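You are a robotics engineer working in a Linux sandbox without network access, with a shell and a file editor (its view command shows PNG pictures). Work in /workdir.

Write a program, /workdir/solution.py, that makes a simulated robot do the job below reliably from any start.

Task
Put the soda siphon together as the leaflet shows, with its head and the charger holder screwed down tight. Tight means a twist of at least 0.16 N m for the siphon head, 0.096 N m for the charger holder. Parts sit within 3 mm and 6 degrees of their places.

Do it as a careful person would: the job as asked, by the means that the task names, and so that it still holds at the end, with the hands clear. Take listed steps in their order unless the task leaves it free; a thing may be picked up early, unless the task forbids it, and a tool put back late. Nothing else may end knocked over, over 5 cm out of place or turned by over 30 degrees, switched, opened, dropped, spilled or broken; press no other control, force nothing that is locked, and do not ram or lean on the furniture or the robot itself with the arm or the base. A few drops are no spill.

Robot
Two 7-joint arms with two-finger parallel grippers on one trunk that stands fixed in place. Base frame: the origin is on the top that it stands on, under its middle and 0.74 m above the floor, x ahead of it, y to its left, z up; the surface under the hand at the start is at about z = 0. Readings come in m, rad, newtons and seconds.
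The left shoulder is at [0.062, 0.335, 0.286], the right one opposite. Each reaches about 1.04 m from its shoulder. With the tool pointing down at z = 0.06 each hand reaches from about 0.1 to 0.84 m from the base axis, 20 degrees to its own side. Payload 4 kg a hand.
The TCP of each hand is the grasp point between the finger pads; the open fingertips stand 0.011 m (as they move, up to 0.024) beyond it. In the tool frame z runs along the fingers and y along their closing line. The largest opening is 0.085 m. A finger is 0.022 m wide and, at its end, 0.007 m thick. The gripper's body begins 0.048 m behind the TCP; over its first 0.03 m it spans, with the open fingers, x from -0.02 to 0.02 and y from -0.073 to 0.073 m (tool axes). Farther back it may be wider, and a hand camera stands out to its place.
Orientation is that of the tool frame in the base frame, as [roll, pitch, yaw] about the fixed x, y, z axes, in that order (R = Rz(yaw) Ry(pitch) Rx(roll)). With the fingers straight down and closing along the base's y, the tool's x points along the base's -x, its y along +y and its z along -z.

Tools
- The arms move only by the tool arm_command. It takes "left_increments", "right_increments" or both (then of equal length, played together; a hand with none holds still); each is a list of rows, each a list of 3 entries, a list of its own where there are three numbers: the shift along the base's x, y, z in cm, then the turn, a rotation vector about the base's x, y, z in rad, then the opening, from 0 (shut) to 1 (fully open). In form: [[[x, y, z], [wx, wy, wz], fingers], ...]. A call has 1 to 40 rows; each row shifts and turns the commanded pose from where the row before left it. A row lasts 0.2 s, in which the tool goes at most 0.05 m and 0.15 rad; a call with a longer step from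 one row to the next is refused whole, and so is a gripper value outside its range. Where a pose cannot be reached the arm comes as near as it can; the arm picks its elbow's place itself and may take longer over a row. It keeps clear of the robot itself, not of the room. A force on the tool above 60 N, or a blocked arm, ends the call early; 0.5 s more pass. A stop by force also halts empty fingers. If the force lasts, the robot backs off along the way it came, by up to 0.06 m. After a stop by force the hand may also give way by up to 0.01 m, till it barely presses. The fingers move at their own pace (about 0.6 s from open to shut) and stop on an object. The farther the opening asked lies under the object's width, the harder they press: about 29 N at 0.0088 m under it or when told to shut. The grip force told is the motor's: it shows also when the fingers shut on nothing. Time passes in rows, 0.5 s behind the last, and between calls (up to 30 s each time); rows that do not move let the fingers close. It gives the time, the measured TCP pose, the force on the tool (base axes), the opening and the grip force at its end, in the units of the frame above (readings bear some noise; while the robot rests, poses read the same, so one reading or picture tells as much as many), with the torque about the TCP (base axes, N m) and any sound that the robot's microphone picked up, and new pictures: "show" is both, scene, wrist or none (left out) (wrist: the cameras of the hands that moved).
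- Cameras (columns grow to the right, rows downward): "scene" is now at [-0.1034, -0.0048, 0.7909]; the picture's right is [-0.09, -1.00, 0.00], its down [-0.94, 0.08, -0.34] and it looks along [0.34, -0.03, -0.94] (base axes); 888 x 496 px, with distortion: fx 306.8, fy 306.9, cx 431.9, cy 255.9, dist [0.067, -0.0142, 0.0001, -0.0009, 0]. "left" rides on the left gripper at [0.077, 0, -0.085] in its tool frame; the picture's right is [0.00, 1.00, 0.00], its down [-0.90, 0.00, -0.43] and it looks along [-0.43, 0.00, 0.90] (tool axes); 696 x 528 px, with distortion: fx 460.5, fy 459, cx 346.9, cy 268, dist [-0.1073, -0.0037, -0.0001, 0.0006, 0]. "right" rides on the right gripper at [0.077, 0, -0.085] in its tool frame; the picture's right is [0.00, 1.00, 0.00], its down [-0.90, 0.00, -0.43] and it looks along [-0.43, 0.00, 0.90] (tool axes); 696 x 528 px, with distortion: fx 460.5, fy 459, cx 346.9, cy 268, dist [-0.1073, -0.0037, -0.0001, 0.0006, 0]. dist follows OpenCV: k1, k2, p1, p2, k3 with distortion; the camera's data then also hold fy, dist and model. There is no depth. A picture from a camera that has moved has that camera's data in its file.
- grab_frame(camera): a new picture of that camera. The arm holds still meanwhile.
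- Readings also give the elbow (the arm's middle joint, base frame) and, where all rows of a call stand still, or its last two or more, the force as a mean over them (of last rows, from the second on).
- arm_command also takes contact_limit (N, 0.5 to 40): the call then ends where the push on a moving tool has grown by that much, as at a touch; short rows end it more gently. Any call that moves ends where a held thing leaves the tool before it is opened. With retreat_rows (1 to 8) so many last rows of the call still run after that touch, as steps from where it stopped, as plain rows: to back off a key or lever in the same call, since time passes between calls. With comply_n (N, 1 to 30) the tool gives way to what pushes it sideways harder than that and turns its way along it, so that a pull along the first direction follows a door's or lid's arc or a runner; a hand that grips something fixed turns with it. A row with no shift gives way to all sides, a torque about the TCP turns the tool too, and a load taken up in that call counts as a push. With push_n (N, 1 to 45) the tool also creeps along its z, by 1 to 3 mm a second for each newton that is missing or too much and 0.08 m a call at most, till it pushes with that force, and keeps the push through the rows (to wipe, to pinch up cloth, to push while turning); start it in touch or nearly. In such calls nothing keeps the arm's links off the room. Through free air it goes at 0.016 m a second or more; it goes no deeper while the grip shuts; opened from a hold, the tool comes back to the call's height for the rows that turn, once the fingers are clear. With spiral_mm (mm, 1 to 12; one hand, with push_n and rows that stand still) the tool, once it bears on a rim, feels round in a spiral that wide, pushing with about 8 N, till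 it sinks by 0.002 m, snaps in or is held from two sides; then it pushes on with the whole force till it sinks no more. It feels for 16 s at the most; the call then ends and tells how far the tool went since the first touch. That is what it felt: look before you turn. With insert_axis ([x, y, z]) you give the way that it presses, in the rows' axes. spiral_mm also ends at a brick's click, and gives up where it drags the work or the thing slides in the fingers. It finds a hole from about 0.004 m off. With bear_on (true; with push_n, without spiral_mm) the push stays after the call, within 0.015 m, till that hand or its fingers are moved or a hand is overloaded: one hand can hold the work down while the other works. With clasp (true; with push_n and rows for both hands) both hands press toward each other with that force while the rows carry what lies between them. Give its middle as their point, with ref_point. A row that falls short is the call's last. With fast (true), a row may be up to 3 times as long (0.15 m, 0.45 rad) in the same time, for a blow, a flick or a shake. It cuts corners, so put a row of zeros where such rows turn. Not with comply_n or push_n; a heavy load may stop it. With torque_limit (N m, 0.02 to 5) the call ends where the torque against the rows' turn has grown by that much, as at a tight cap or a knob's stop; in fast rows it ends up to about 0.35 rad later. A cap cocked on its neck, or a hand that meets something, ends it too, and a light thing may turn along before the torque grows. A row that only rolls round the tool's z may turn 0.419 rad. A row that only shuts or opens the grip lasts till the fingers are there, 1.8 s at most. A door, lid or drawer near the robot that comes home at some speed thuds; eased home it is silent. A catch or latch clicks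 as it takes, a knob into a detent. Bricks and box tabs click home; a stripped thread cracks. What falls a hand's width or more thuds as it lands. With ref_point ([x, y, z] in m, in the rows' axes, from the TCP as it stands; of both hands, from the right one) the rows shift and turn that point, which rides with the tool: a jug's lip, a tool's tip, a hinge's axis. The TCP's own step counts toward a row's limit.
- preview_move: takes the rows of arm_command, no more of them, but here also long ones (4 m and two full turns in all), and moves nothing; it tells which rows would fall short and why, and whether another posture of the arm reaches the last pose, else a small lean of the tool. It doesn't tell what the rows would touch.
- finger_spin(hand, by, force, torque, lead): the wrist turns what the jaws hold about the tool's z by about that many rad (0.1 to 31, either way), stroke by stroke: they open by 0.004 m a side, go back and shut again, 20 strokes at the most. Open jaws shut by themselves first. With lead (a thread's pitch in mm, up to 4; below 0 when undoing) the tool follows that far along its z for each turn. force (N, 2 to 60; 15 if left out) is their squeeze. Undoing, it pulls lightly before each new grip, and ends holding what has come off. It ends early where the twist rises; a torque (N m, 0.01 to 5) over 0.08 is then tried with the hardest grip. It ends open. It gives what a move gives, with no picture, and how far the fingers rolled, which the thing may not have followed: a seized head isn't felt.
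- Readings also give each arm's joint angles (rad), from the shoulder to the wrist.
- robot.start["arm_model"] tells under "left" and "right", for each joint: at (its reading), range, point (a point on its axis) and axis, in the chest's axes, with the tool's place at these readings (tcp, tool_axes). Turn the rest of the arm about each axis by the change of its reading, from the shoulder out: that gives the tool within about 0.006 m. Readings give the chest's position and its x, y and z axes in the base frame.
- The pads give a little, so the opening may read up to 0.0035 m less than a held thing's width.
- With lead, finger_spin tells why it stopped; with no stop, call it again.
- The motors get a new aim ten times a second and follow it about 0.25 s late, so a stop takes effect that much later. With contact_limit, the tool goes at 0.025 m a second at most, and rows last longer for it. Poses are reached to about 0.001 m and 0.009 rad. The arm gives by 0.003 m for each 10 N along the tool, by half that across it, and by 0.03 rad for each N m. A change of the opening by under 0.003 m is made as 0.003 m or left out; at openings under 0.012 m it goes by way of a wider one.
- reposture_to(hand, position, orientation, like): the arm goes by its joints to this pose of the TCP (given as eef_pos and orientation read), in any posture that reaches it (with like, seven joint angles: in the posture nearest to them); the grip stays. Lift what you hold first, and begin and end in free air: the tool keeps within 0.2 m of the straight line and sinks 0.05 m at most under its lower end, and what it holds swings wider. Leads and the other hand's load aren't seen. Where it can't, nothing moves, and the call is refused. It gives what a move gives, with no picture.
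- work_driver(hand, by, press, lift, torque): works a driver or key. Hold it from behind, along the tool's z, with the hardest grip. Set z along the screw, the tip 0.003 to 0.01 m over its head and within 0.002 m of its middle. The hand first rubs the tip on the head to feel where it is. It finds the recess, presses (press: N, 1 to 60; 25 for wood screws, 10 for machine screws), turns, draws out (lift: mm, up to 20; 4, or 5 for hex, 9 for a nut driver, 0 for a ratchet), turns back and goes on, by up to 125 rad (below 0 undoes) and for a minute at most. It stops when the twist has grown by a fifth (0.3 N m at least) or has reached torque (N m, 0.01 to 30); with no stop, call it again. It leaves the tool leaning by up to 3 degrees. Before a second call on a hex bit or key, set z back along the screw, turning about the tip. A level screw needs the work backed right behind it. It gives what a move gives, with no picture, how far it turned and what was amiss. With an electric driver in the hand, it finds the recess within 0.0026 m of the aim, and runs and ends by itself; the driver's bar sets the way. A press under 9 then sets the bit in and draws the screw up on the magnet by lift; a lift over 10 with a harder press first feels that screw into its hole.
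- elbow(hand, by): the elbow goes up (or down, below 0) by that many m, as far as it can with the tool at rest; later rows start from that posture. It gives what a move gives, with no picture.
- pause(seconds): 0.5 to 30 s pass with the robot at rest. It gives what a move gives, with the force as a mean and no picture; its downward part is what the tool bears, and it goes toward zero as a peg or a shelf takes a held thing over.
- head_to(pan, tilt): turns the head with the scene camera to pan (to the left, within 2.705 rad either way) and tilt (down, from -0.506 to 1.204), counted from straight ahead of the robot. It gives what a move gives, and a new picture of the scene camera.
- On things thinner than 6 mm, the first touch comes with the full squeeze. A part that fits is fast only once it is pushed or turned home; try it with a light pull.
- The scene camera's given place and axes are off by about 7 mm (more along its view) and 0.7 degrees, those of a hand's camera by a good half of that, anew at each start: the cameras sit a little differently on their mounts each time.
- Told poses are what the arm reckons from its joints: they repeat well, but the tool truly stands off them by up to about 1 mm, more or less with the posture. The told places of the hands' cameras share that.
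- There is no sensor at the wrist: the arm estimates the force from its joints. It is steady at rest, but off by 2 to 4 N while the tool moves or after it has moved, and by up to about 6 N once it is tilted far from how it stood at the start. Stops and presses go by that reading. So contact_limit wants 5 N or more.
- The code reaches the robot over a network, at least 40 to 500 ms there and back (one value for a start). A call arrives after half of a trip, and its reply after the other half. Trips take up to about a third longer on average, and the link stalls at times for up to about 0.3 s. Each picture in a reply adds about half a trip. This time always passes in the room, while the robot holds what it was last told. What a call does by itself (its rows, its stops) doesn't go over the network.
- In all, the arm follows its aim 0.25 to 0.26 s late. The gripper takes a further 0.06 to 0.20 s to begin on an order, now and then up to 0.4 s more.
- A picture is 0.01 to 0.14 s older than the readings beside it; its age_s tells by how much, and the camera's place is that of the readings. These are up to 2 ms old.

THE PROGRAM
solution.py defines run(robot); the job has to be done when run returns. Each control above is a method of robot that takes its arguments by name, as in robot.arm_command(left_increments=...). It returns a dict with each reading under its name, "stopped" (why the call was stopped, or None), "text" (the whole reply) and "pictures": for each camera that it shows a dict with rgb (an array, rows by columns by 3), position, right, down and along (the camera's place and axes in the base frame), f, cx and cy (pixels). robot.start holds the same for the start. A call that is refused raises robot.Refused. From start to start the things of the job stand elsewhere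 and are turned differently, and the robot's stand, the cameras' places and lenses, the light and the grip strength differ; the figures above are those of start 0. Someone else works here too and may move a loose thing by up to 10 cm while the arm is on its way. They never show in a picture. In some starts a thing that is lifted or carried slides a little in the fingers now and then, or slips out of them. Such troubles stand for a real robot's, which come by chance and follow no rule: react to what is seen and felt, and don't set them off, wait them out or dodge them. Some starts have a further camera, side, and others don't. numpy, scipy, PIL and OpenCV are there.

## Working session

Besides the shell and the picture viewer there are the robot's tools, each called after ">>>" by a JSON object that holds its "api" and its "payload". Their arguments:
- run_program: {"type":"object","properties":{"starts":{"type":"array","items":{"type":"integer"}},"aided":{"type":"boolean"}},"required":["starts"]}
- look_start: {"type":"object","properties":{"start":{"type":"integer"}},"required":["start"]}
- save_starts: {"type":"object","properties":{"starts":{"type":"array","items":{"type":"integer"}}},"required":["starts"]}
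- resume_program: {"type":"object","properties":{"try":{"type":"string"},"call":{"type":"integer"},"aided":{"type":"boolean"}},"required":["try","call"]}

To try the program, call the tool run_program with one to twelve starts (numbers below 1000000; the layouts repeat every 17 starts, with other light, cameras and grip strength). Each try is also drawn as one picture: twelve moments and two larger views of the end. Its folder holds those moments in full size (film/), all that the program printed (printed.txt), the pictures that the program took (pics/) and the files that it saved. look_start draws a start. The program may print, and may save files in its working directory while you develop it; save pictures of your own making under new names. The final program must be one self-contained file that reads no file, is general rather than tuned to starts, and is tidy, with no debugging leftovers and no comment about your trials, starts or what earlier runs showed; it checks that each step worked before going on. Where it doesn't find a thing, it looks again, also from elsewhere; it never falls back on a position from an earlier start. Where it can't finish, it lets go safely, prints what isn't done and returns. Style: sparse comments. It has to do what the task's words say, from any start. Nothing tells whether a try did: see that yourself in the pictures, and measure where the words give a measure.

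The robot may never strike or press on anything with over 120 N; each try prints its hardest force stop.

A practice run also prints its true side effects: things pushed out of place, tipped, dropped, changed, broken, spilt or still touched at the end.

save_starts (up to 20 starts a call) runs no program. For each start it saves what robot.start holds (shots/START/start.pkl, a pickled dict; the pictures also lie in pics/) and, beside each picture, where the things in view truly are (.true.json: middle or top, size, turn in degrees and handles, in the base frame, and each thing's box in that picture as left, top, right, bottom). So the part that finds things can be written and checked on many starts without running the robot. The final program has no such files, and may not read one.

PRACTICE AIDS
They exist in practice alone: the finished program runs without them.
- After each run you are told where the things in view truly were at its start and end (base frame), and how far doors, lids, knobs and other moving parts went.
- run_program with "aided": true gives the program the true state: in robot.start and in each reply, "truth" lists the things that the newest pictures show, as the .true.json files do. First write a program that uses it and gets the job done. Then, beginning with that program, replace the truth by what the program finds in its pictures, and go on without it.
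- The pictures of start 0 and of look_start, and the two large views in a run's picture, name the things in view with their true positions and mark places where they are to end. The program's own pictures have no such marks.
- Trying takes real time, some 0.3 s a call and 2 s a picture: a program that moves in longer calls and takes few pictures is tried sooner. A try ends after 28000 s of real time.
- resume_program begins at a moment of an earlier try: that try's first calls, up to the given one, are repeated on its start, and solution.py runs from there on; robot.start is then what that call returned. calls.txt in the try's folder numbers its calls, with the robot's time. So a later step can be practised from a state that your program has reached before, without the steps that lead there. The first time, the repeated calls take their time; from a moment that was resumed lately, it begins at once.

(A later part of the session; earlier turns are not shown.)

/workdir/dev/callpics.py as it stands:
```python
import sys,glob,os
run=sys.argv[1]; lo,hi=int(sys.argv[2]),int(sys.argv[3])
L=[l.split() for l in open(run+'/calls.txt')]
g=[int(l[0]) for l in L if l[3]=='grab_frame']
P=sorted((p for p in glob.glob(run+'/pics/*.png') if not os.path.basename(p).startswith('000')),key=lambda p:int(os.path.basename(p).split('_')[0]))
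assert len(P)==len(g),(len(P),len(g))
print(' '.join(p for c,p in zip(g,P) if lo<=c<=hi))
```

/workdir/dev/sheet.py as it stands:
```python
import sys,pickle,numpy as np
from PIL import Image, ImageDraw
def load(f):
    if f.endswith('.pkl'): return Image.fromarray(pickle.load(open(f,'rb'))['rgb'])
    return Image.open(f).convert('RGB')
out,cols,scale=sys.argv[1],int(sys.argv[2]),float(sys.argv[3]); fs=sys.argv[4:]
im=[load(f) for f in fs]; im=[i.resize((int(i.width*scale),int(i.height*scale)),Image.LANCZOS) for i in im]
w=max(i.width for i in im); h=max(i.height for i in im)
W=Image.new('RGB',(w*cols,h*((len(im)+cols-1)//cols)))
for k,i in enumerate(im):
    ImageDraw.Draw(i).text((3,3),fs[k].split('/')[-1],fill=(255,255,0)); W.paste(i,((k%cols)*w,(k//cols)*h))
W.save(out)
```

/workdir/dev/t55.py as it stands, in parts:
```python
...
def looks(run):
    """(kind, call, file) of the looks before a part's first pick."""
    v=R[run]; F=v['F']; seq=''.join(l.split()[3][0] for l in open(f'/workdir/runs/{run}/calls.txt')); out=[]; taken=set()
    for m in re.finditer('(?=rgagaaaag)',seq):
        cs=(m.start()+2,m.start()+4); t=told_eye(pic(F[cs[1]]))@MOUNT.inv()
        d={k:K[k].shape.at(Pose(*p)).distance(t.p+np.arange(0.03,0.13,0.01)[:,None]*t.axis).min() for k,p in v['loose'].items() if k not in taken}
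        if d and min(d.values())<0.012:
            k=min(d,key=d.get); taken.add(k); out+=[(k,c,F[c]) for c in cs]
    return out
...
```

>>> {"api": "run_program", "payload": {"starts": [257,261,262,263,264,265,266,267,268,269,270,274]}}

```text
start 257: the program ran to its end; ended at 898 s after 449 calls; force stops 0; side effects: none; picture: runs/047_start257/film.png
truly, at the start (base frame, m): siphon bottle middle [0.126, -0.187, 0.081], turned 178.0 degrees; neck collar middle [0.288, 0.066, 0.015], turned -130.0 degrees; level sleeve middle [0.303, 0.28, 0.034], turned 80.0 degrees; riser tube middle [0.337, 0.182, 0.091], turned -90.0 degrees; rubber seal middle [0.188, 0.141, 0.011], turned -150.0 degrees; soda charger middle [0.312, -0.388, 0.042], turned -143.0 degrees; siphon head middle [0.293, -0.297, 0.034], turned 23.0 degrees; charger holder middle [0.165, -0.087, 0.018], turned -108.0 degrees; siphon leaflet middle [0.633, -0.433, 0.133], turned -92.0 degrees; green work board middle [0.357, -0.078, 0.035], turned -90.0 degrees
truly, at the end (base frame, m): siphon bottle middle [0.359, -0.125, 0.09], turned 170.0 degrees; neck collar middle [0.359, -0.124, 0.145], turned 126.0 degrees; siphon head middle [0.356, -0.123, 0.194], turned 148.0 degrees; charger holder middle [0.359, -0.125, 0.248], turned -89.0 degrees
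The siphon is put together, with head and charger holder tight.

start 261: the program ran to its end; ended at 1020 s after 447 calls; force stops 0; side effects: none; picture: runs/047_start261/film.png
truly, at the start (base frame, m): siphon bottle middle [0.24, 0.043, 0.09], turned 167.0 degrees; neck collar middle [0.109, -0.156, 0.006], turned -129.0 degrees; level sleeve middle [0.214, -0.111, 0.034], turned 155.0 degrees; riser tube middle [0.287, 0.182, 0.091], turned -90.0 degrees; rubber seal middle [0.098, 0.027, 0.005], turned 22.0 degrees; soda charger middle [0.367, -0.366, 0.042], turned 93.0 degrees; siphon head middle [0.224, -0.228, 0.034], turned -134.0 degrees; charger holder middle [0.248, -0.454, 0.027], turned 56.0 degrees; siphon leaflet middle [0.582, -0.39, 0.133], turned -91.0 degrees; green work board middle [0.307, -0.078, 0.035], turned -90.0 degrees
truly, at the end (base frame, m): siphon bottle middle [0.24, 0.042, 0.09], turned 165.0 degrees; neck collar middle [0.239, 0.043, 0.145], turned -105.0 degrees; level sleeve middle [0.24, 0.042, 0.154], turned 164.0 degrees; riser tube middle [0.24, 0.042, 0.107], turned -120.0 degrees; rubber seal middle [0.24, 0.042, 0.184], turned 39.0 degrees; siphon head middle [0.241, 0.039, 0.194], turned -67.0 degrees; charger holder middle [0.24, 0.042, 0.248], turned -64.0 degrees
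The siphon is put together, with head and charger holder tight.

start 262: the program ran to its end; ended at 938 s after 444 calls; force stops 0; side effects: none; picture: runs/047_start262/film.png
truly, at the start (base frame, m): siphon bottle middle [0.174, 0.041, 0.087], turned -140.0 degrees; neck collar middle [0.261, 0.375, 0.015], turned -35.0 degrees; level sleeve middle [0.305, 0.211, 0.034], turned -8.0 degrees; riser tube middle [0.337, 0.282, 0.091], turned -90.0 degrees; rubber seal middle [0.218, 0.298, 0.014], turned -73.0 degrees; soda charger middle [0.398, -0.308, 0.042], turned -32.0 degrees; siphon head middle [0.224, -0.102, 0.034], turned 36.0 degrees; charger holder middle [0.223, -0.356, 0.027], turned -136.0 degrees; green work board middle [0.357, 0.022, 0.035], turned -90.0 degrees; siphon leaflet middle [0.634, -0.255, 0.133], turned -91.0 degrees
truly, at the end (base frame, m): siphon bottle middle [0.311, 0.07, 0.09], turned -125.0 degrees; neck collar middle [0.312, 0.07, 0.145], turned 31.0 degrees; siphon head middle [0.308, 0.069, 0.194], turned -174.0 degrees; charger holder middle [0.311, 0.07, 0.248], turned 168.0 degrees
The siphon is put together, with head and charger holder tight.

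start 263: the program ran to its end; ended at 874 s after 430 calls; force stops 0; side effects: none; picture: runs/047_start263/film.png
truly, at the start (base frame, m): siphon bottle middle [0.203, 0.223, 0.09], turned 13.0 degrees; neck collar middle [0.109, 0.006, 0.006], turned -148.0 degrees; level sleeve middle [0.179, 0.106, 0.034], turned 59.0 degrees; riser tube middle [0.287, 0.232, 0.091], turned -90.0 degrees; rubber seal middle [0.166, 0.303, 0.014], turned 92.0 degrees; soda charger middle [0.374, -0.279, 0.042], turned -167.0 degrees; siphon head middle [0.099, -0.22, 0.025], turned -93.0 degrees; charger holder middle [0.216, -0.161, 0.027], turned 69.0 degrees; green work board middle [0.307, -0.028, 0.035], turned -90.0 degrees
truly, at the end (base frame, m): siphon bottle middle [0.325, 0.018, 0.09], turned 13.0 degrees; neck collar middle [0.325, 0.017, 0.145], turned -61.0 degrees; siphon head middle [0.322, 0.019, 0.194], turned 153.0 degrees; charger holder middle [0.325, 0.018, 0.248], turned -92.0 degrees
The siphon is put together, with head and charger holder tight.

start 264: the program ran to its end; ended at 893 s after 429 calls; force stops 0; side effects: none; picture: runs/047_start264/film.png
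truly, at the start (base frame, m): siphon bottle middle [0.252, 0.042, 0.09], turned -40.0 degrees; neck collar middle [0.223, 0.207, 0.015], turned 178.0 degrees; level sleeve middle [0.117, 0.164, 0.016], turned 86.0 degrees; riser tube middle [0.287, 0.382, 0.091], turned -90.0 degrees; rubber seal middle [0.24, 0.457, 0.014], turned 76.0 degrees; soda charger middle [0.286, -0.25, 0.042], turned 33.0 degrees; siphon head middle [0.134, -0.042, 0.026], turned 73.0 degrees; charger holder middle [0.162, 0.091, 0.027], turned -102.0 degrees; green work board middle [0.307, 0.122, 0.035], turned -90.0 degrees; siphon leaflet middle [0.585, -0.234, 0.133], turned -90.0 degrees
truly, at the end (base frame, m): siphon bottle middle [0.252, 0.044, 0.09], turned -49.0 degrees; neck collar middle [0.252, 0.044, 0.145], turned 155.0 degrees; siphon head middle [0.249, 0.042, 0.194], turned -149.0 degrees; charger holder middle [0.252, 0.044, 0.248], turned 173.0 degrees
The siphon is put together, with head and charger holder tight.

start 265: the program ran to its end; ended at 906 s after 452 calls; force stops 0; side effects: none; picture: runs/047_start265/film.png
truly, at the start (base frame, m): siphon bottle middle [0.305, 0.067, 0.09], turned 149.0 degrees; neck collar middle [0.223, 0.251, 0.015], turned -27.0 degrees; level sleeve middle [0.302, 0.343, 0.034], turned 28.0 degrees; riser tube middle [0.337, 0.232, 0.091], turned -90.0 degrees; rubber seal middle [0.168, 0.076, 0.005], turned -65.0 degrees; soda charger middle [0.321, -0.364, 0.042], turned 127.0 degrees; siphon head middle [0.164, -0.165, 0.025], turned -155.0 degrees; charger holder middle [0.161, -0.077, 0.018], turned -14.0 degrees; green work board middle [0.357, -0.028, 0.035], turned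 -90.0 degrees
truly, at the end (base frame, m): siphon bottle middle [0.304, 0.066, 0.09], turned 150.0 degrees; neck collar middle [0.305, 0.066, 0.145], turned -48.0 degrees; siphon head middle [0.305, 0.062, 0.194], turned -67.0 degrees; charger holder middle [0.304, 0.066, 0.248], turned 4.0 degrees
The siphon is put together, with head and charger holder tight.

start 266: the program ran to its end; ended at 980 s after 471 calls; force stops 0; side effects: none; picture: runs/047_start266/film.png
truly, at the start (base frame, m): siphon bottle middle [0.113, -0.061, 0.081], turned 34.0 degrees; neck collar middle [0.175, 0.265, 0.01], turned -96.0 degrees; level sleeve middle [0.294, 0.424, 0.034], turned -75.0 degrees; riser tube middle [0.337, 0.332, 0.091], turned -90.0 degrees; rubber seal middle [0.229, 0.052, 0.014], turned -29.0 degrees; soda charger middle [0.317, 0.021, 0.042], turned 82.0 degrees; siphon head middle [0.247, -0.329, 0.033], turned -112.0 degrees; charger holder middle [0.14, -0.142, 0.018], turned -49.0 degrees; siphon leaflet middle [0.627, -0.318, 0.133], turned -90.0 degrees; green work board middle [0.357, 0.072, 0.035], turned -90.0 degrees
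truly, at the end (base frame, m): siphon bottle middle [0.391, -0.068, 0.09], turned 30.0 degrees; neck collar middle [0.391, -0.068, 0.145], turned 133.0 degrees; siphon head middle [0.394, -0.067, 0.194], turned 20.0 degrees; charger holder middle [0.391, -0.068, 0.248], turned -14.0 degrees
The siphon is put together, with head and charger holder tight.

start 267: the program ran to its end; ended at 994 s after 448 calls; force stops 0; side effects: none; picture: runs/047_start267/film.png
truly, at the start (base frame, m): siphon bottle middle [0.07, -0.196, 0.081], turned 47.0 degrees; neck collar middle [0.099, 0.205, 0.006], turned -176.0 degrees; level sleeve middle [0.229, 0.261, 0.034], turned 103.0 degrees; riser tube middle [0.287, 0.282, 0.091], turned -90.0 degrees; rubber seal middle [0.219, 0.381, 0.014], turned 5.0 degrees; soda charger middle [0.348, -0.294, 0.042], turned -118.0 degrees; siphon head middle [0.171, 0.046, 0.034], turned -38.0 degrees; charger holder middle [0.257, -0.343, 0.027], turned -60.0 degrees; green work board middle [0.307, 0.022, 0.035], turned -90.0 degrees
truly, at the end (base frame, m): siphon bottle middle [0.323, -0.072, 0.09], turned 47.0 degrees; neck collar middle [0.323, -0.072, 0.145], turned 176.0 degrees; siphon head middle [0.326, -0.073, 0.194], turned -22.0 degrees; charger holder middle [0.323, -0.072, 0.248], turned -56.0 degrees
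The siphon is put together, with head and charger holder tight.

start 268: the program ran to its end; ended at 966 s after 469 calls; force stops 0; side effects: none; picture: runs/047_start268/film.png
truly, at the start (base frame, m): siphon bottle middle [0.101, -0.23, 0.085], turned -87.0 degrees; neck collar middle [0.199, 0.228, 0.015], turned -56.0 degrees; level sleeve middle [0.189, 0.306, 0.034], turned 110.0 degrees; riser tube middle [0.277, 0.203, 0.091], turned -89.0 degrees; rubber seal middle [0.252, -0.003, 0.014], turned -11.0 degrees; soda charger middle [0.293, -0.348, 0.042], turned 30.0 degrees; siphon head middle [0.114, -0.003, 0.025], turned -162.0 degrees; charger holder middle [0.222, -0.426, 0.027], turned -9.0 degrees; siphon leaflet middle [0.577, -0.441, 0.133], turned -90.0 degrees; green work board middle [0.301, -0.056, 0.035], turned -89.0 degrees
truly, at the end (base frame, m): siphon bottle middle [0.321, -0.147, 0.09], turned -74.0 degrees; neck collar middle [0.321, -0.147, 0.145], turned -175.0 degrees; siphon head middle [0.324, -0.146, 0.194], turned 4.0 degrees; charger holder middle [0.321, -0.147, 0.248], turned -141.0 degrees
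The siphon is put together, with head and charger holder tight.

start 269: the program ran to its end; ended at 922 s after 427 calls; force stops 0; side effects: none; picture: runs/047_start269/film.png
truly, at the start (base frame, m): siphon bottle middle [0.16, -0.046, 0.085], turned -87.0 degrees; neck collar middle [0.259, -0.114, 0.015], turned 67.0 degrees; level sleeve middle [0.161, -0.126, 0.025], turned 152.0 degrees; riser tube middle [0.337, 0.132, 0.091], turned -90.0 degrees; rubber seal middle [0.217, 0.265, 0.014], turned -121.0 degrees; soda charger middle [0.325, -0.27, 0.042], turned -23.0 degrees; siphon head middle [0.167, -0.275, 0.025], turned -124.0 degrees; charger holder middle [0.313, -0.322, 0.027], turned -7.0 degrees; siphon leaflet middle [0.634, -0.504, 0.133], turned -89.0 degrees; green work board middle [0.357, -0.128, 0.035], turned -90.0 degrees
truly, at the end (base frame, m): siphon bottle middle [0.309, 0.013, 0.09], turned -91.0 degrees; neck collar middle [0.31, 0.013, 0.145], turned 6.0 degrees; siphon head middle [0.307, 0.015, 0.194], turned 136.0 degrees; charger holder middle [0.309, 0.013, 0.248], turned -130.0 degrees
The siphon is put together, with head and charger holder tight.

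start 270: the program ran to its end; ended at 1072 s after 461 calls; force stops 0; side effects: none; picture: runs/047_start270/film.png
truly, at the start (base frame, m): siphon bottle middle [0.246, -0.112, 0.09], turned -57.0 degrees; neck collar middle [0.228, 0.028, 0.015], turned -49.0 degrees; level sleeve middle [0.187, 0.123, 0.034], turned -54.0 degrees; riser tube middle [0.287, 0.182, 0.091], turned -90.0 degrees; rubber seal middle [0.204, 0.272, 0.014], turned -132.0 degrees; soda charger middle [0.336, -0.347, 0.042], turned 104.0 degrees; siphon head middle [0.103, -0.104, 0.025], turned -103.0 degrees; charger holder middle [0.212, -0.221, 0.027], turned 145.0 degrees; green work board middle [0.307, -0.078, 0.035], turned -90.0 degrees
truly, at the end (base frame, m): siphon bottle middle [0.246, -0.111, 0.09], turned -56.0 degrees; neck collar middle [0.246, -0.11, 0.145], turned -73.0 degrees; siphon head middle [0.247, -0.108, 0.194], turned 70.0 degrees; charger holder middle [0.246, -0.111, 0.248], turned 137.0 degrees
The siphon is put together, with head and charger holder tight.

start 274: the program ran to its end; ended at 1009 s after 548 calls; force stops 0; side effects: none; picture: runs/047_start274/film.png
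truly, at the start (base frame, m): siphon bottle middle [0.126, -0.187, 0.081], turned 178.0 degrees; neck collar middle [0.288, 0.066, 0.015], turned -130.0 degrees; level sleeve middle [0.303, 0.28, 0.034], turned 80.0 degrees; riser tube middle [0.337, 0.182, 0.091], turned -90.0 degrees; rubber seal middle [0.188, 0.141, 0.011], turned -150.0 degrees; soda charger middle [0.312, -0.388, 0.042], turned -143.0 degrees; siphon head middle [0.293, -0.297, 0.034], turned 23.0 degrees; charger holder middle [0.165, -0.087, 0.018], turned -108.0 degrees; green work board middle [0.357, -0.078, 0.035], turned -90.0 degrees; siphon leaflet middle [0.633, -0.433, 0.133], turned -92.0 degrees
truly, at the end (base frame, m): siphon bottle middle [0.344, -0.124, 0.09], turned 173.0 degrees; neck collar middle [0.344, -0.124, 0.145], turned -143.0 degrees; siphon head middle [0.341, -0.123, 0.194], turned 172.0 degrees; charger holder middle [0.344, -0.124, 0.248], turned 59.0 degrees
The siphon is put together, with head and charger holder tight.
```

```bash
cd /workdir && cmp solution.py dev/final_v11.py && cmp solution.py runs/047_start274/solution.py && echo same && for d in runs/047_*; do echo "== $d"; awk '{printf "%s", substr($4,1,1)}' $d/calls.txt | sed 's/gagaaaag/ PICK:/g; s/gagaaarg/ STEADY:/g' | fold -w 220; echo; done; python3 - <<'EOF'
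import glob,cv2,numpy as np
ims=[]
for d in sorted(glob.glob('/workdir/runs/047_*')):
    im=cv2.imread(d+'/film.png')[620:980,0:640].copy(); cv2.putText(im,d[-3:],(8,26),0,0.9,(0,255,255),2); ims.append(im)
cv2.imwrite('/tmp/a.png',np.vstack([np.hstack(ims[i:i+3]) for i in range(0,12,3)]))
EOF
```

```text
same
== runs/047_start257
grragagaggrrgrrgrrgrragagaggrrgrrgrrrgrr PICK:aagaaaaaagrr PICK:arrrgarggaggaggaaggaaggaaggrrr PICK:arrrgaraggaggaggaaggaaggaaggrr PICK:arrgarggaggaggaaggaaggaaggrrr PICK:arrrgarraggaggaggaggaggaaggaggaaggrrrr PICK:arrga
rggaggaggaggaaggaaggrrr STEADY:agaagfgfgfgfgfgaagrgagaaaaaaaaaaarrragrragrr PICK:arrrgarggaggaggaggaggaaggaaggaaggrrr PICK:aagaaaaaagrrr PICK:arrrgaraggaggaggaggaaggaaggrrr STEADY:agaagfgfgfgfgfgfgaaaarragrragrr
== runs/047_start261
grragagaggrrgrrgrrgrragagaggrrgrrgrrrgrrr PICK:arrrgarggaggaggaaggaaggaaggrrr PICK:arrrgarggaggaggaaggaaggaaggrr PICK:rrrgarggaggaggaaggaaggaaggrrr PICK:arrrgarggaggaggaaggaggaaggrrr PICK:arrrrrrgarggaggaggaggaaggaaggrrr
 STEADY:agaagfgfgfgfgfgaagrgagaaaaaaaaaaaaaaaaarrragrragrr PICK:arrrgarggaggaggaaggaaggaaggrrr PICK:aagaaaaaagrr PICK:aaarragrrgrrgrr PICK:arrrgarggaggaggaggaaggaaggrr STEADY:agaagfgfgfgfgfgaaaarrrrragrragr
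== runs/047_start262
grragagaggrrgrrgrrgrragagaggrrgrrgrrgrr PICK:aagaaaaaagrr PICK:arrrgaraggaggaggaaggaaggaaggrrr PICK:arrrgarggaggaggaggaaggaaggaaggrr PICK:rrrgarggaggaggaggaggaaggaaggaaggrrrgagaaaaarragrr PICK:arrrgarggaggaggaaggaggaaggr
r PICK:arrrgaraggaggaggaggaggaggaaggaaggrrr STEADY:agaagfgfgfgfgaagrgagaaaaaaaaaaaaaarrragrragrr PICK:arrrgarggaggaggaaggaaggaaggrrr PICK:arrrgaraggaggaggaggaaggaaggrrrr STEADY:agaagfgfgfgfgfgaaaarrrrragrragr
== runs/047_start263
grragagaggrrgrrgrrgrragagaggrrgrrgrrgrr PICK:aagaaaaaagrrr PICK:arrrgarrggaggaggaaggaaggaaggrr PICK:arrrgaraggaggaggaaggaaggaaggrr PICK:rrrgaraggaggaggaaggaaggaaggrrr PICK:arrrgarggaggaggaggaaggaggaaggrrr PICK:arrrrgarag
gaggaggaggaggaggaaggaaggrrrrrr STEADY:agaagfgfgfgfgaagrgagaaaaaaaaaaarrragrragrr PICK:arrrgarggaggaggaggaaggaaggaaggrrr PICK:arrrgarggaggaggaggaaggaaggrrr STEADY:agaagfgfgfgfgfgfgaaaarrragrragrr
== runs/047_start264
grragagaggrrgrrgrrgrragagaggrgrgrgr PICK:arrgarrggaggaggaggaaggaaggaaggrrrr PICK:arrrgarggaggaggaaggaaggaaggrr PICK:arrgarrraggaggaggaggaaggaaggaaggrrrrr PICK:arrrgarggaggaggaaggaggaaggrr PICK:arrrgaraggaggaggaggaggaagga
aggrrr STEADY:agaagfgfgfgfgaagrgagaaaaaaaaaaarrragrragrr PICK:arrrgarggaggaggaggaggaaggaaggaaggrrr PICK:aagaaaaaagrrr PICK:arrgaraggaggaggaggaaggaaggrrrrr STEADY:agaagfgfgfgfgfgfgaaaarragrragrr
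== runs/047_start265
grragagaggrrgrrgrrgrragagaggrrgrrgrrgrrr PICK:arrrgarggaggaggaggaggaaggaaggaaggrr PICK:arrrgaraggaggaggaggaaggaaggaaggrr PICK:arrgarggaggaggaaggaaggaaggrrr PICK:arrrgaraggaggaggaggaaggaggaaggrrr PICK:aaarragrr PICK:aagaa
aaaagrr PICK:arrrgarggaggaggaggaaggaaggrrr STEADY:agaagfgfgfgfgaagrgagaaaaaaaaaaarrrrragrragrr PICK:arrrgarggaggaggaaggaaggaaggrrr PICK:arrrrgaraggaggaggaggaggaggaaggaaggrrr STEADY:agaagfgfgfgfgfgfgaaaarrragrragrr
== runs/047_start266
grragagaggrrgrrgrrgrragagaggrrgrrgrrgrr PICK:aagaaaaaagrrr PICK:arrrrrgarggaggaggaaggaaggaaggrrrr PICK:arrrgarrrraggaggaggaaggaaggaaggrrrrr PICK:arrgarrggaggaggaggaggaaggaaggaggaggaggaaggaaggaaggrrrrr PICK:arrrgarggaggag
gaaggaggaaggrrr PICK:arrrrrrrgarggaggaggaggaggaggaaggaaggrrr STEADY:agaagfgfgfgfgfgaagrgagaaaaaaaaaaarrrrrrragrragrr PICK:arrrgarggaggaggaaggaaggaaggrrrrrr PICK:arrrrrrgarggaggaggaggaaggaaggrr STEADY:agaagfgfgfgfgfgaaaar
rragrragrr
== runs/047_start267
grragagaggrrgrrgrrgrragagaggrrgrrgrrgrr PICK:aagaaaaaagrr PICK:arrrgarggaggaggaggaaggaaggaaggrr PICK:arrrgaraggaggaggaaggaaggaaggrr PICK:arrgarggaggaggaggaggaaggaaggaaggrrr PICK:arrrgarggaggaggaaggaggaaggrrr PICK:arrrgar
ggaggaggaggaaggaaggrrr STEADY:agaagfgfgfgfgfgaagrgagaaaaaaaaaaaaaarragrragrr PICK:arrrgarggaggaggaaggaaggaaggrrr PICK:aagaaaaaagrrr PICK:arrrgarggaggaggaggaggaggaaggaaggrr STEADY:agaagfgfgfgfgfgfgaaaarragrragrr
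== runs/047_start268
grragagaggrrgrrgrrgrragagaggrrgrrgrrgrrr PICK:aagaaaaaagrrrrgagaaaaarrragrrrgagaaaaaarrrgrrr PICK:arrgarggaggaggaaggaaggaaggrrr PICK:arrrrgaraggaggaggaaggaaggaaggrr PICK:arrgarggaggaggaaggaaggaaggrrr PICK:arrrgarggaggagg
aggaggaaggaggaaggrrr PICK:arrrgaraggaggaggaggaaggaaggrrr STEADY:agaagfgfgfgfgfgaagrgagaaaaaaaaaaaaaarrrragrragrrr PICK:arrrgarggaggaggaaggaaggaaggrrr PICK:arrrgarggaggaggaggaggaggaaggaaggrrrr STEADY:agaagfgfgfgfgfgfgaaaa
rrrragrragrr
== runs/047_start269
grragagaggrrgrrgrrgrragagaggrrgrrgrrgrr PICK:aagaaaaaagrrr PICK:arrrgarggaggaggaaggaaggaaggrrr PICK:arrrgaraggaggaggaaggaaggaaggrr PICK:arrgarggaggaggaaggaaggaaggrrr PICK:arrrgarggaggaggaaggaggaaggrr PICK:arrrrgaraggagga
ggaggaaggaaggrrr STEADY:agaagfgfgfgfgaagrgagaaaaaaaaaaaaaaaaaaaarrrragrragrr PICK:arrrgarggaggaggaaggaaggaaggrrr PICK:arrrgarggaggaggaggaggaggaaggaaggrr STEADY:agaagfgfgfgfgfgfgaaaarragrragrr
== runs/047_start270
grragagaggrrgrrgrrgrragagaggrrgrrgrrgrrr PICK:arrgarggaggaggaggaggaaggaaggaaggrrr PICK:arrgarggaggaggaaggaaggaaggrr PICK:arrgarrraggaggaggaggaaggaaggaaggrrrrr PICK:arrrgarggaggaggaggaggaaggaggaaggrrrr PICK:arrrrgaraggagg
aggaggaaggaaggrrr STEADY:agaagfgfgfgfgaagrgagaaaaaaaaaaaaaarrrragrragrr PICK:arrrgarggaggaggaggaaggaaggaaggrrrr PICK:arraarragr PICK:aagaaaaaagrr PICK:arrgaraggaggaggaggaggaaggaaggrr STEADY:agaagfgfgfgfgfgfgaaaarrragrrag
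rr
== runs/047_start274
grragagaggrgrgrgrragagaggrrgrrgrrgrr PICK:aagaaaaaagrr PICK:arrrgarraggaggaggaaggaaggaaggrrrr PICK:arrrgarggaggaggaaggaaggaaggrr PICK:arrgarggaggaggaaggaaggaaggrrr PICK:arrrgarrraggaggaggaaggaggaaggrrrr PICK:arrrrgarggag
gaggaggaggaaggaggaggaggaggaggaaggarggaggaggaggaaggaggaggaggaaggarggaggaggaaggaaggrrgrragrr PICK:arrrgarggaggaggaggaaggaaggrrr STEADY:agaagfgfgfgfgfgaagrgagaaaaaaaaaaarrragrragrr PICK:arrrgarggaggaggaaggaaggaaggrrr PICK:a
agaaaaaagrr PICK:arrrgaraggaggaggaggaaggaaggrrr STEADY:agaagfgfgfgfgfgfgaaaarrragrragrr
```

View /tmp/a.png

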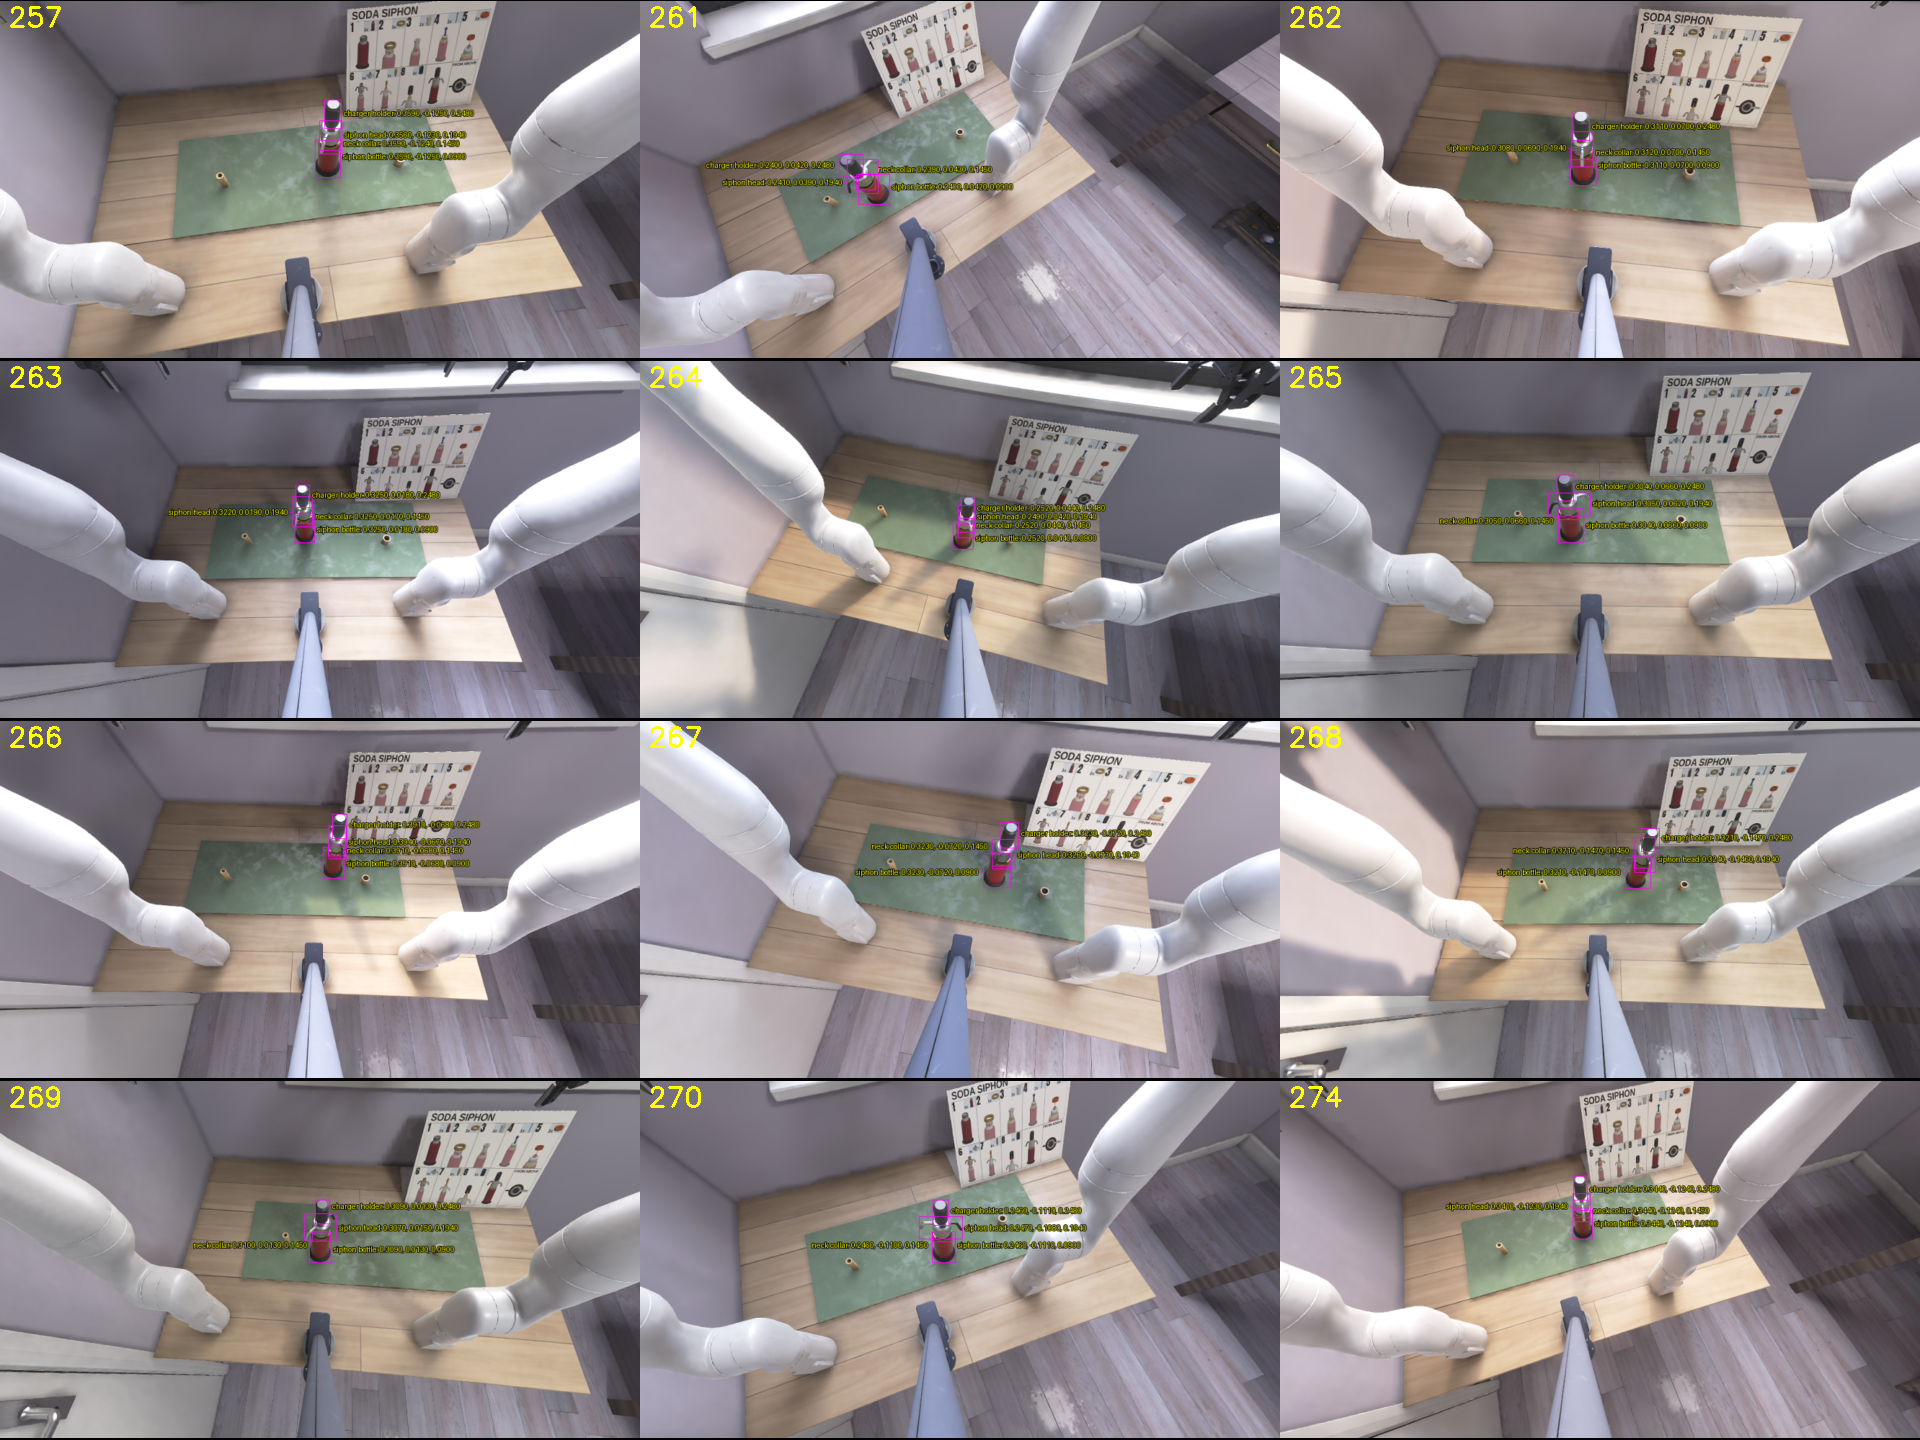

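```bash
cd /workdir && python3 - <<'EOF'
seq=''.join(l.split()[3][0] for l in open('runs/047_start274/calls.txt'))
import re
print([m.start()+1 for m in re.finditer('gagaaaag',seq)])
EOF
python3 dev/sheet.py /tmp/a.png 8 0.35 $(python3 dev/callpics.py runs/047_start274 204 330); sed -n '1920,1978p' solution.py
```

```text
[37, 57, 98, 135, 172, 213, 323, 412, 450, 470]
    def watch(self, hand, point, way=()):
        """Brings the other hand's camera to see a point from the side. Returns the hands that have it in view."""
        bench, body, watcher = self.bench, self.body, OTHER[hand]
        room = bench.room() + body.taken(hand, body.joints(hand), way)
        own = unit(((body.pose(hand) @ MOUNT).p - point) * [1, 1, 0])
        side = NORTH if watcher == 'left' else -NORTH

        def dislike(back):
            return 2 * (back @ own) ** 2 + 3 * max(back @ own, 0) ** 2 + 1.5 * max(0.6 - back @ side, 0)
        for _ in range(3):
            plans = self.viewpoints(point, 0.24, (1.2, 1.0, 0.8), [watcher], room, bench.clutter(BOTTLE) + body.screen(hand), dislike)
            plan = body.choose(plans, room, alone=False)
            if plan is None:
                break
            with suppress(Blocked):
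                self.go(plan, alone=False)
                self.open_wide(watcher)
                return [hand, watcher]
        body.travel(watcher, body.parked(watcher), bench.room())
        return [hand]

    def measure(self, kind, hands):
        """Measures the held part and what it is to go onto. Returns the part's pose and the middle of the opening for it."""
        bench, hand, onto = self.bench, hands[0], PLACES[kind].onto
        shots = [self.holding_shot(hand), *map(self.shot, hands[1:])]
        if not bench.locate(shots, kind.shape.at(shots[0].tool @ self.held[hand].pose)):
            self.forget(BOTTLE, shots[-1])
        self.check_hold(hand, *shots)
        part, under, top = shots[0].tool @ self.held[hand].pose, bench.pose(onto), onto.height * UP
        if onto is not BOTTLE:
            found = bench.inspect(onto, shots, play=0.0005, tilt=0.005, cover=kind.shape.at(part))
            if found.support > 0.4 and np.linalg.norm((found.pose.map(top) - under.map(top))[:2]) < 0.002:
                under = found.pose
        return part, under.map(top)

    def line_up(self, kind, hands, height, aside=np.zeros(3)):
        """Sets the held part squarely over its place, at a height. Returns how far off it was."""
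        part, mouth = self.measure(kind, hands)
        bottle, held = self.bench.loose[BOTTLE], self.held[hands[0]].pose
        square = part if kind.ring and angle_between(part.axis, bottle.axis) < 0.05 else bottle
        goal = Pose(mouth + aside + (height - bottle.unmap(mouth)[2]) * bottle.axis, square.R).spun_like(part)
        lag = ((self.body.aim[hands[0]] @ held).p - part.p) * [1, 1, 0]
        self.move(hands[0], goal.shifted(0.8 * np.clip(lag, -0.002, 0.002)) @ held.inv(), step=0.008)
        return np.linalg.norm(bottle.R.T[:2] @ (goal.p - part.p))

    def lower(self, kind, hands, height):
        """Lowers the lined-up part into its place. Returns whether it got there."""
        body, hand, place, bottle = self.body, hands[0], PLACES[kind], self.bench.loose[BOTTLE]
        for goal in [place.rim - 0.006] * (place.rim - place.rest > 0.009) + [place.rest]:
            end = body.aim[hand].shifted((goal - height - 0.001 * (goal == place.rest)) * bottle.axis)
            if height - goal < 0.015 or not body.line(hand, end.shifted(0.006 * bottle.axis), step=0.004, contact_limit=6):
                body.line(hand, end, step=0.0015, contact_limit=6)
            part, _ = self.measure(kind, hands)
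            height = self.bench.loose[BOTTLE].unmap(part.p)[2]
            if height > goal + 0.0035 or angle_between(part.axis, bottle.axis) > 0.12:
                return False
        return True

    def draw_out(self, hand, height):
```

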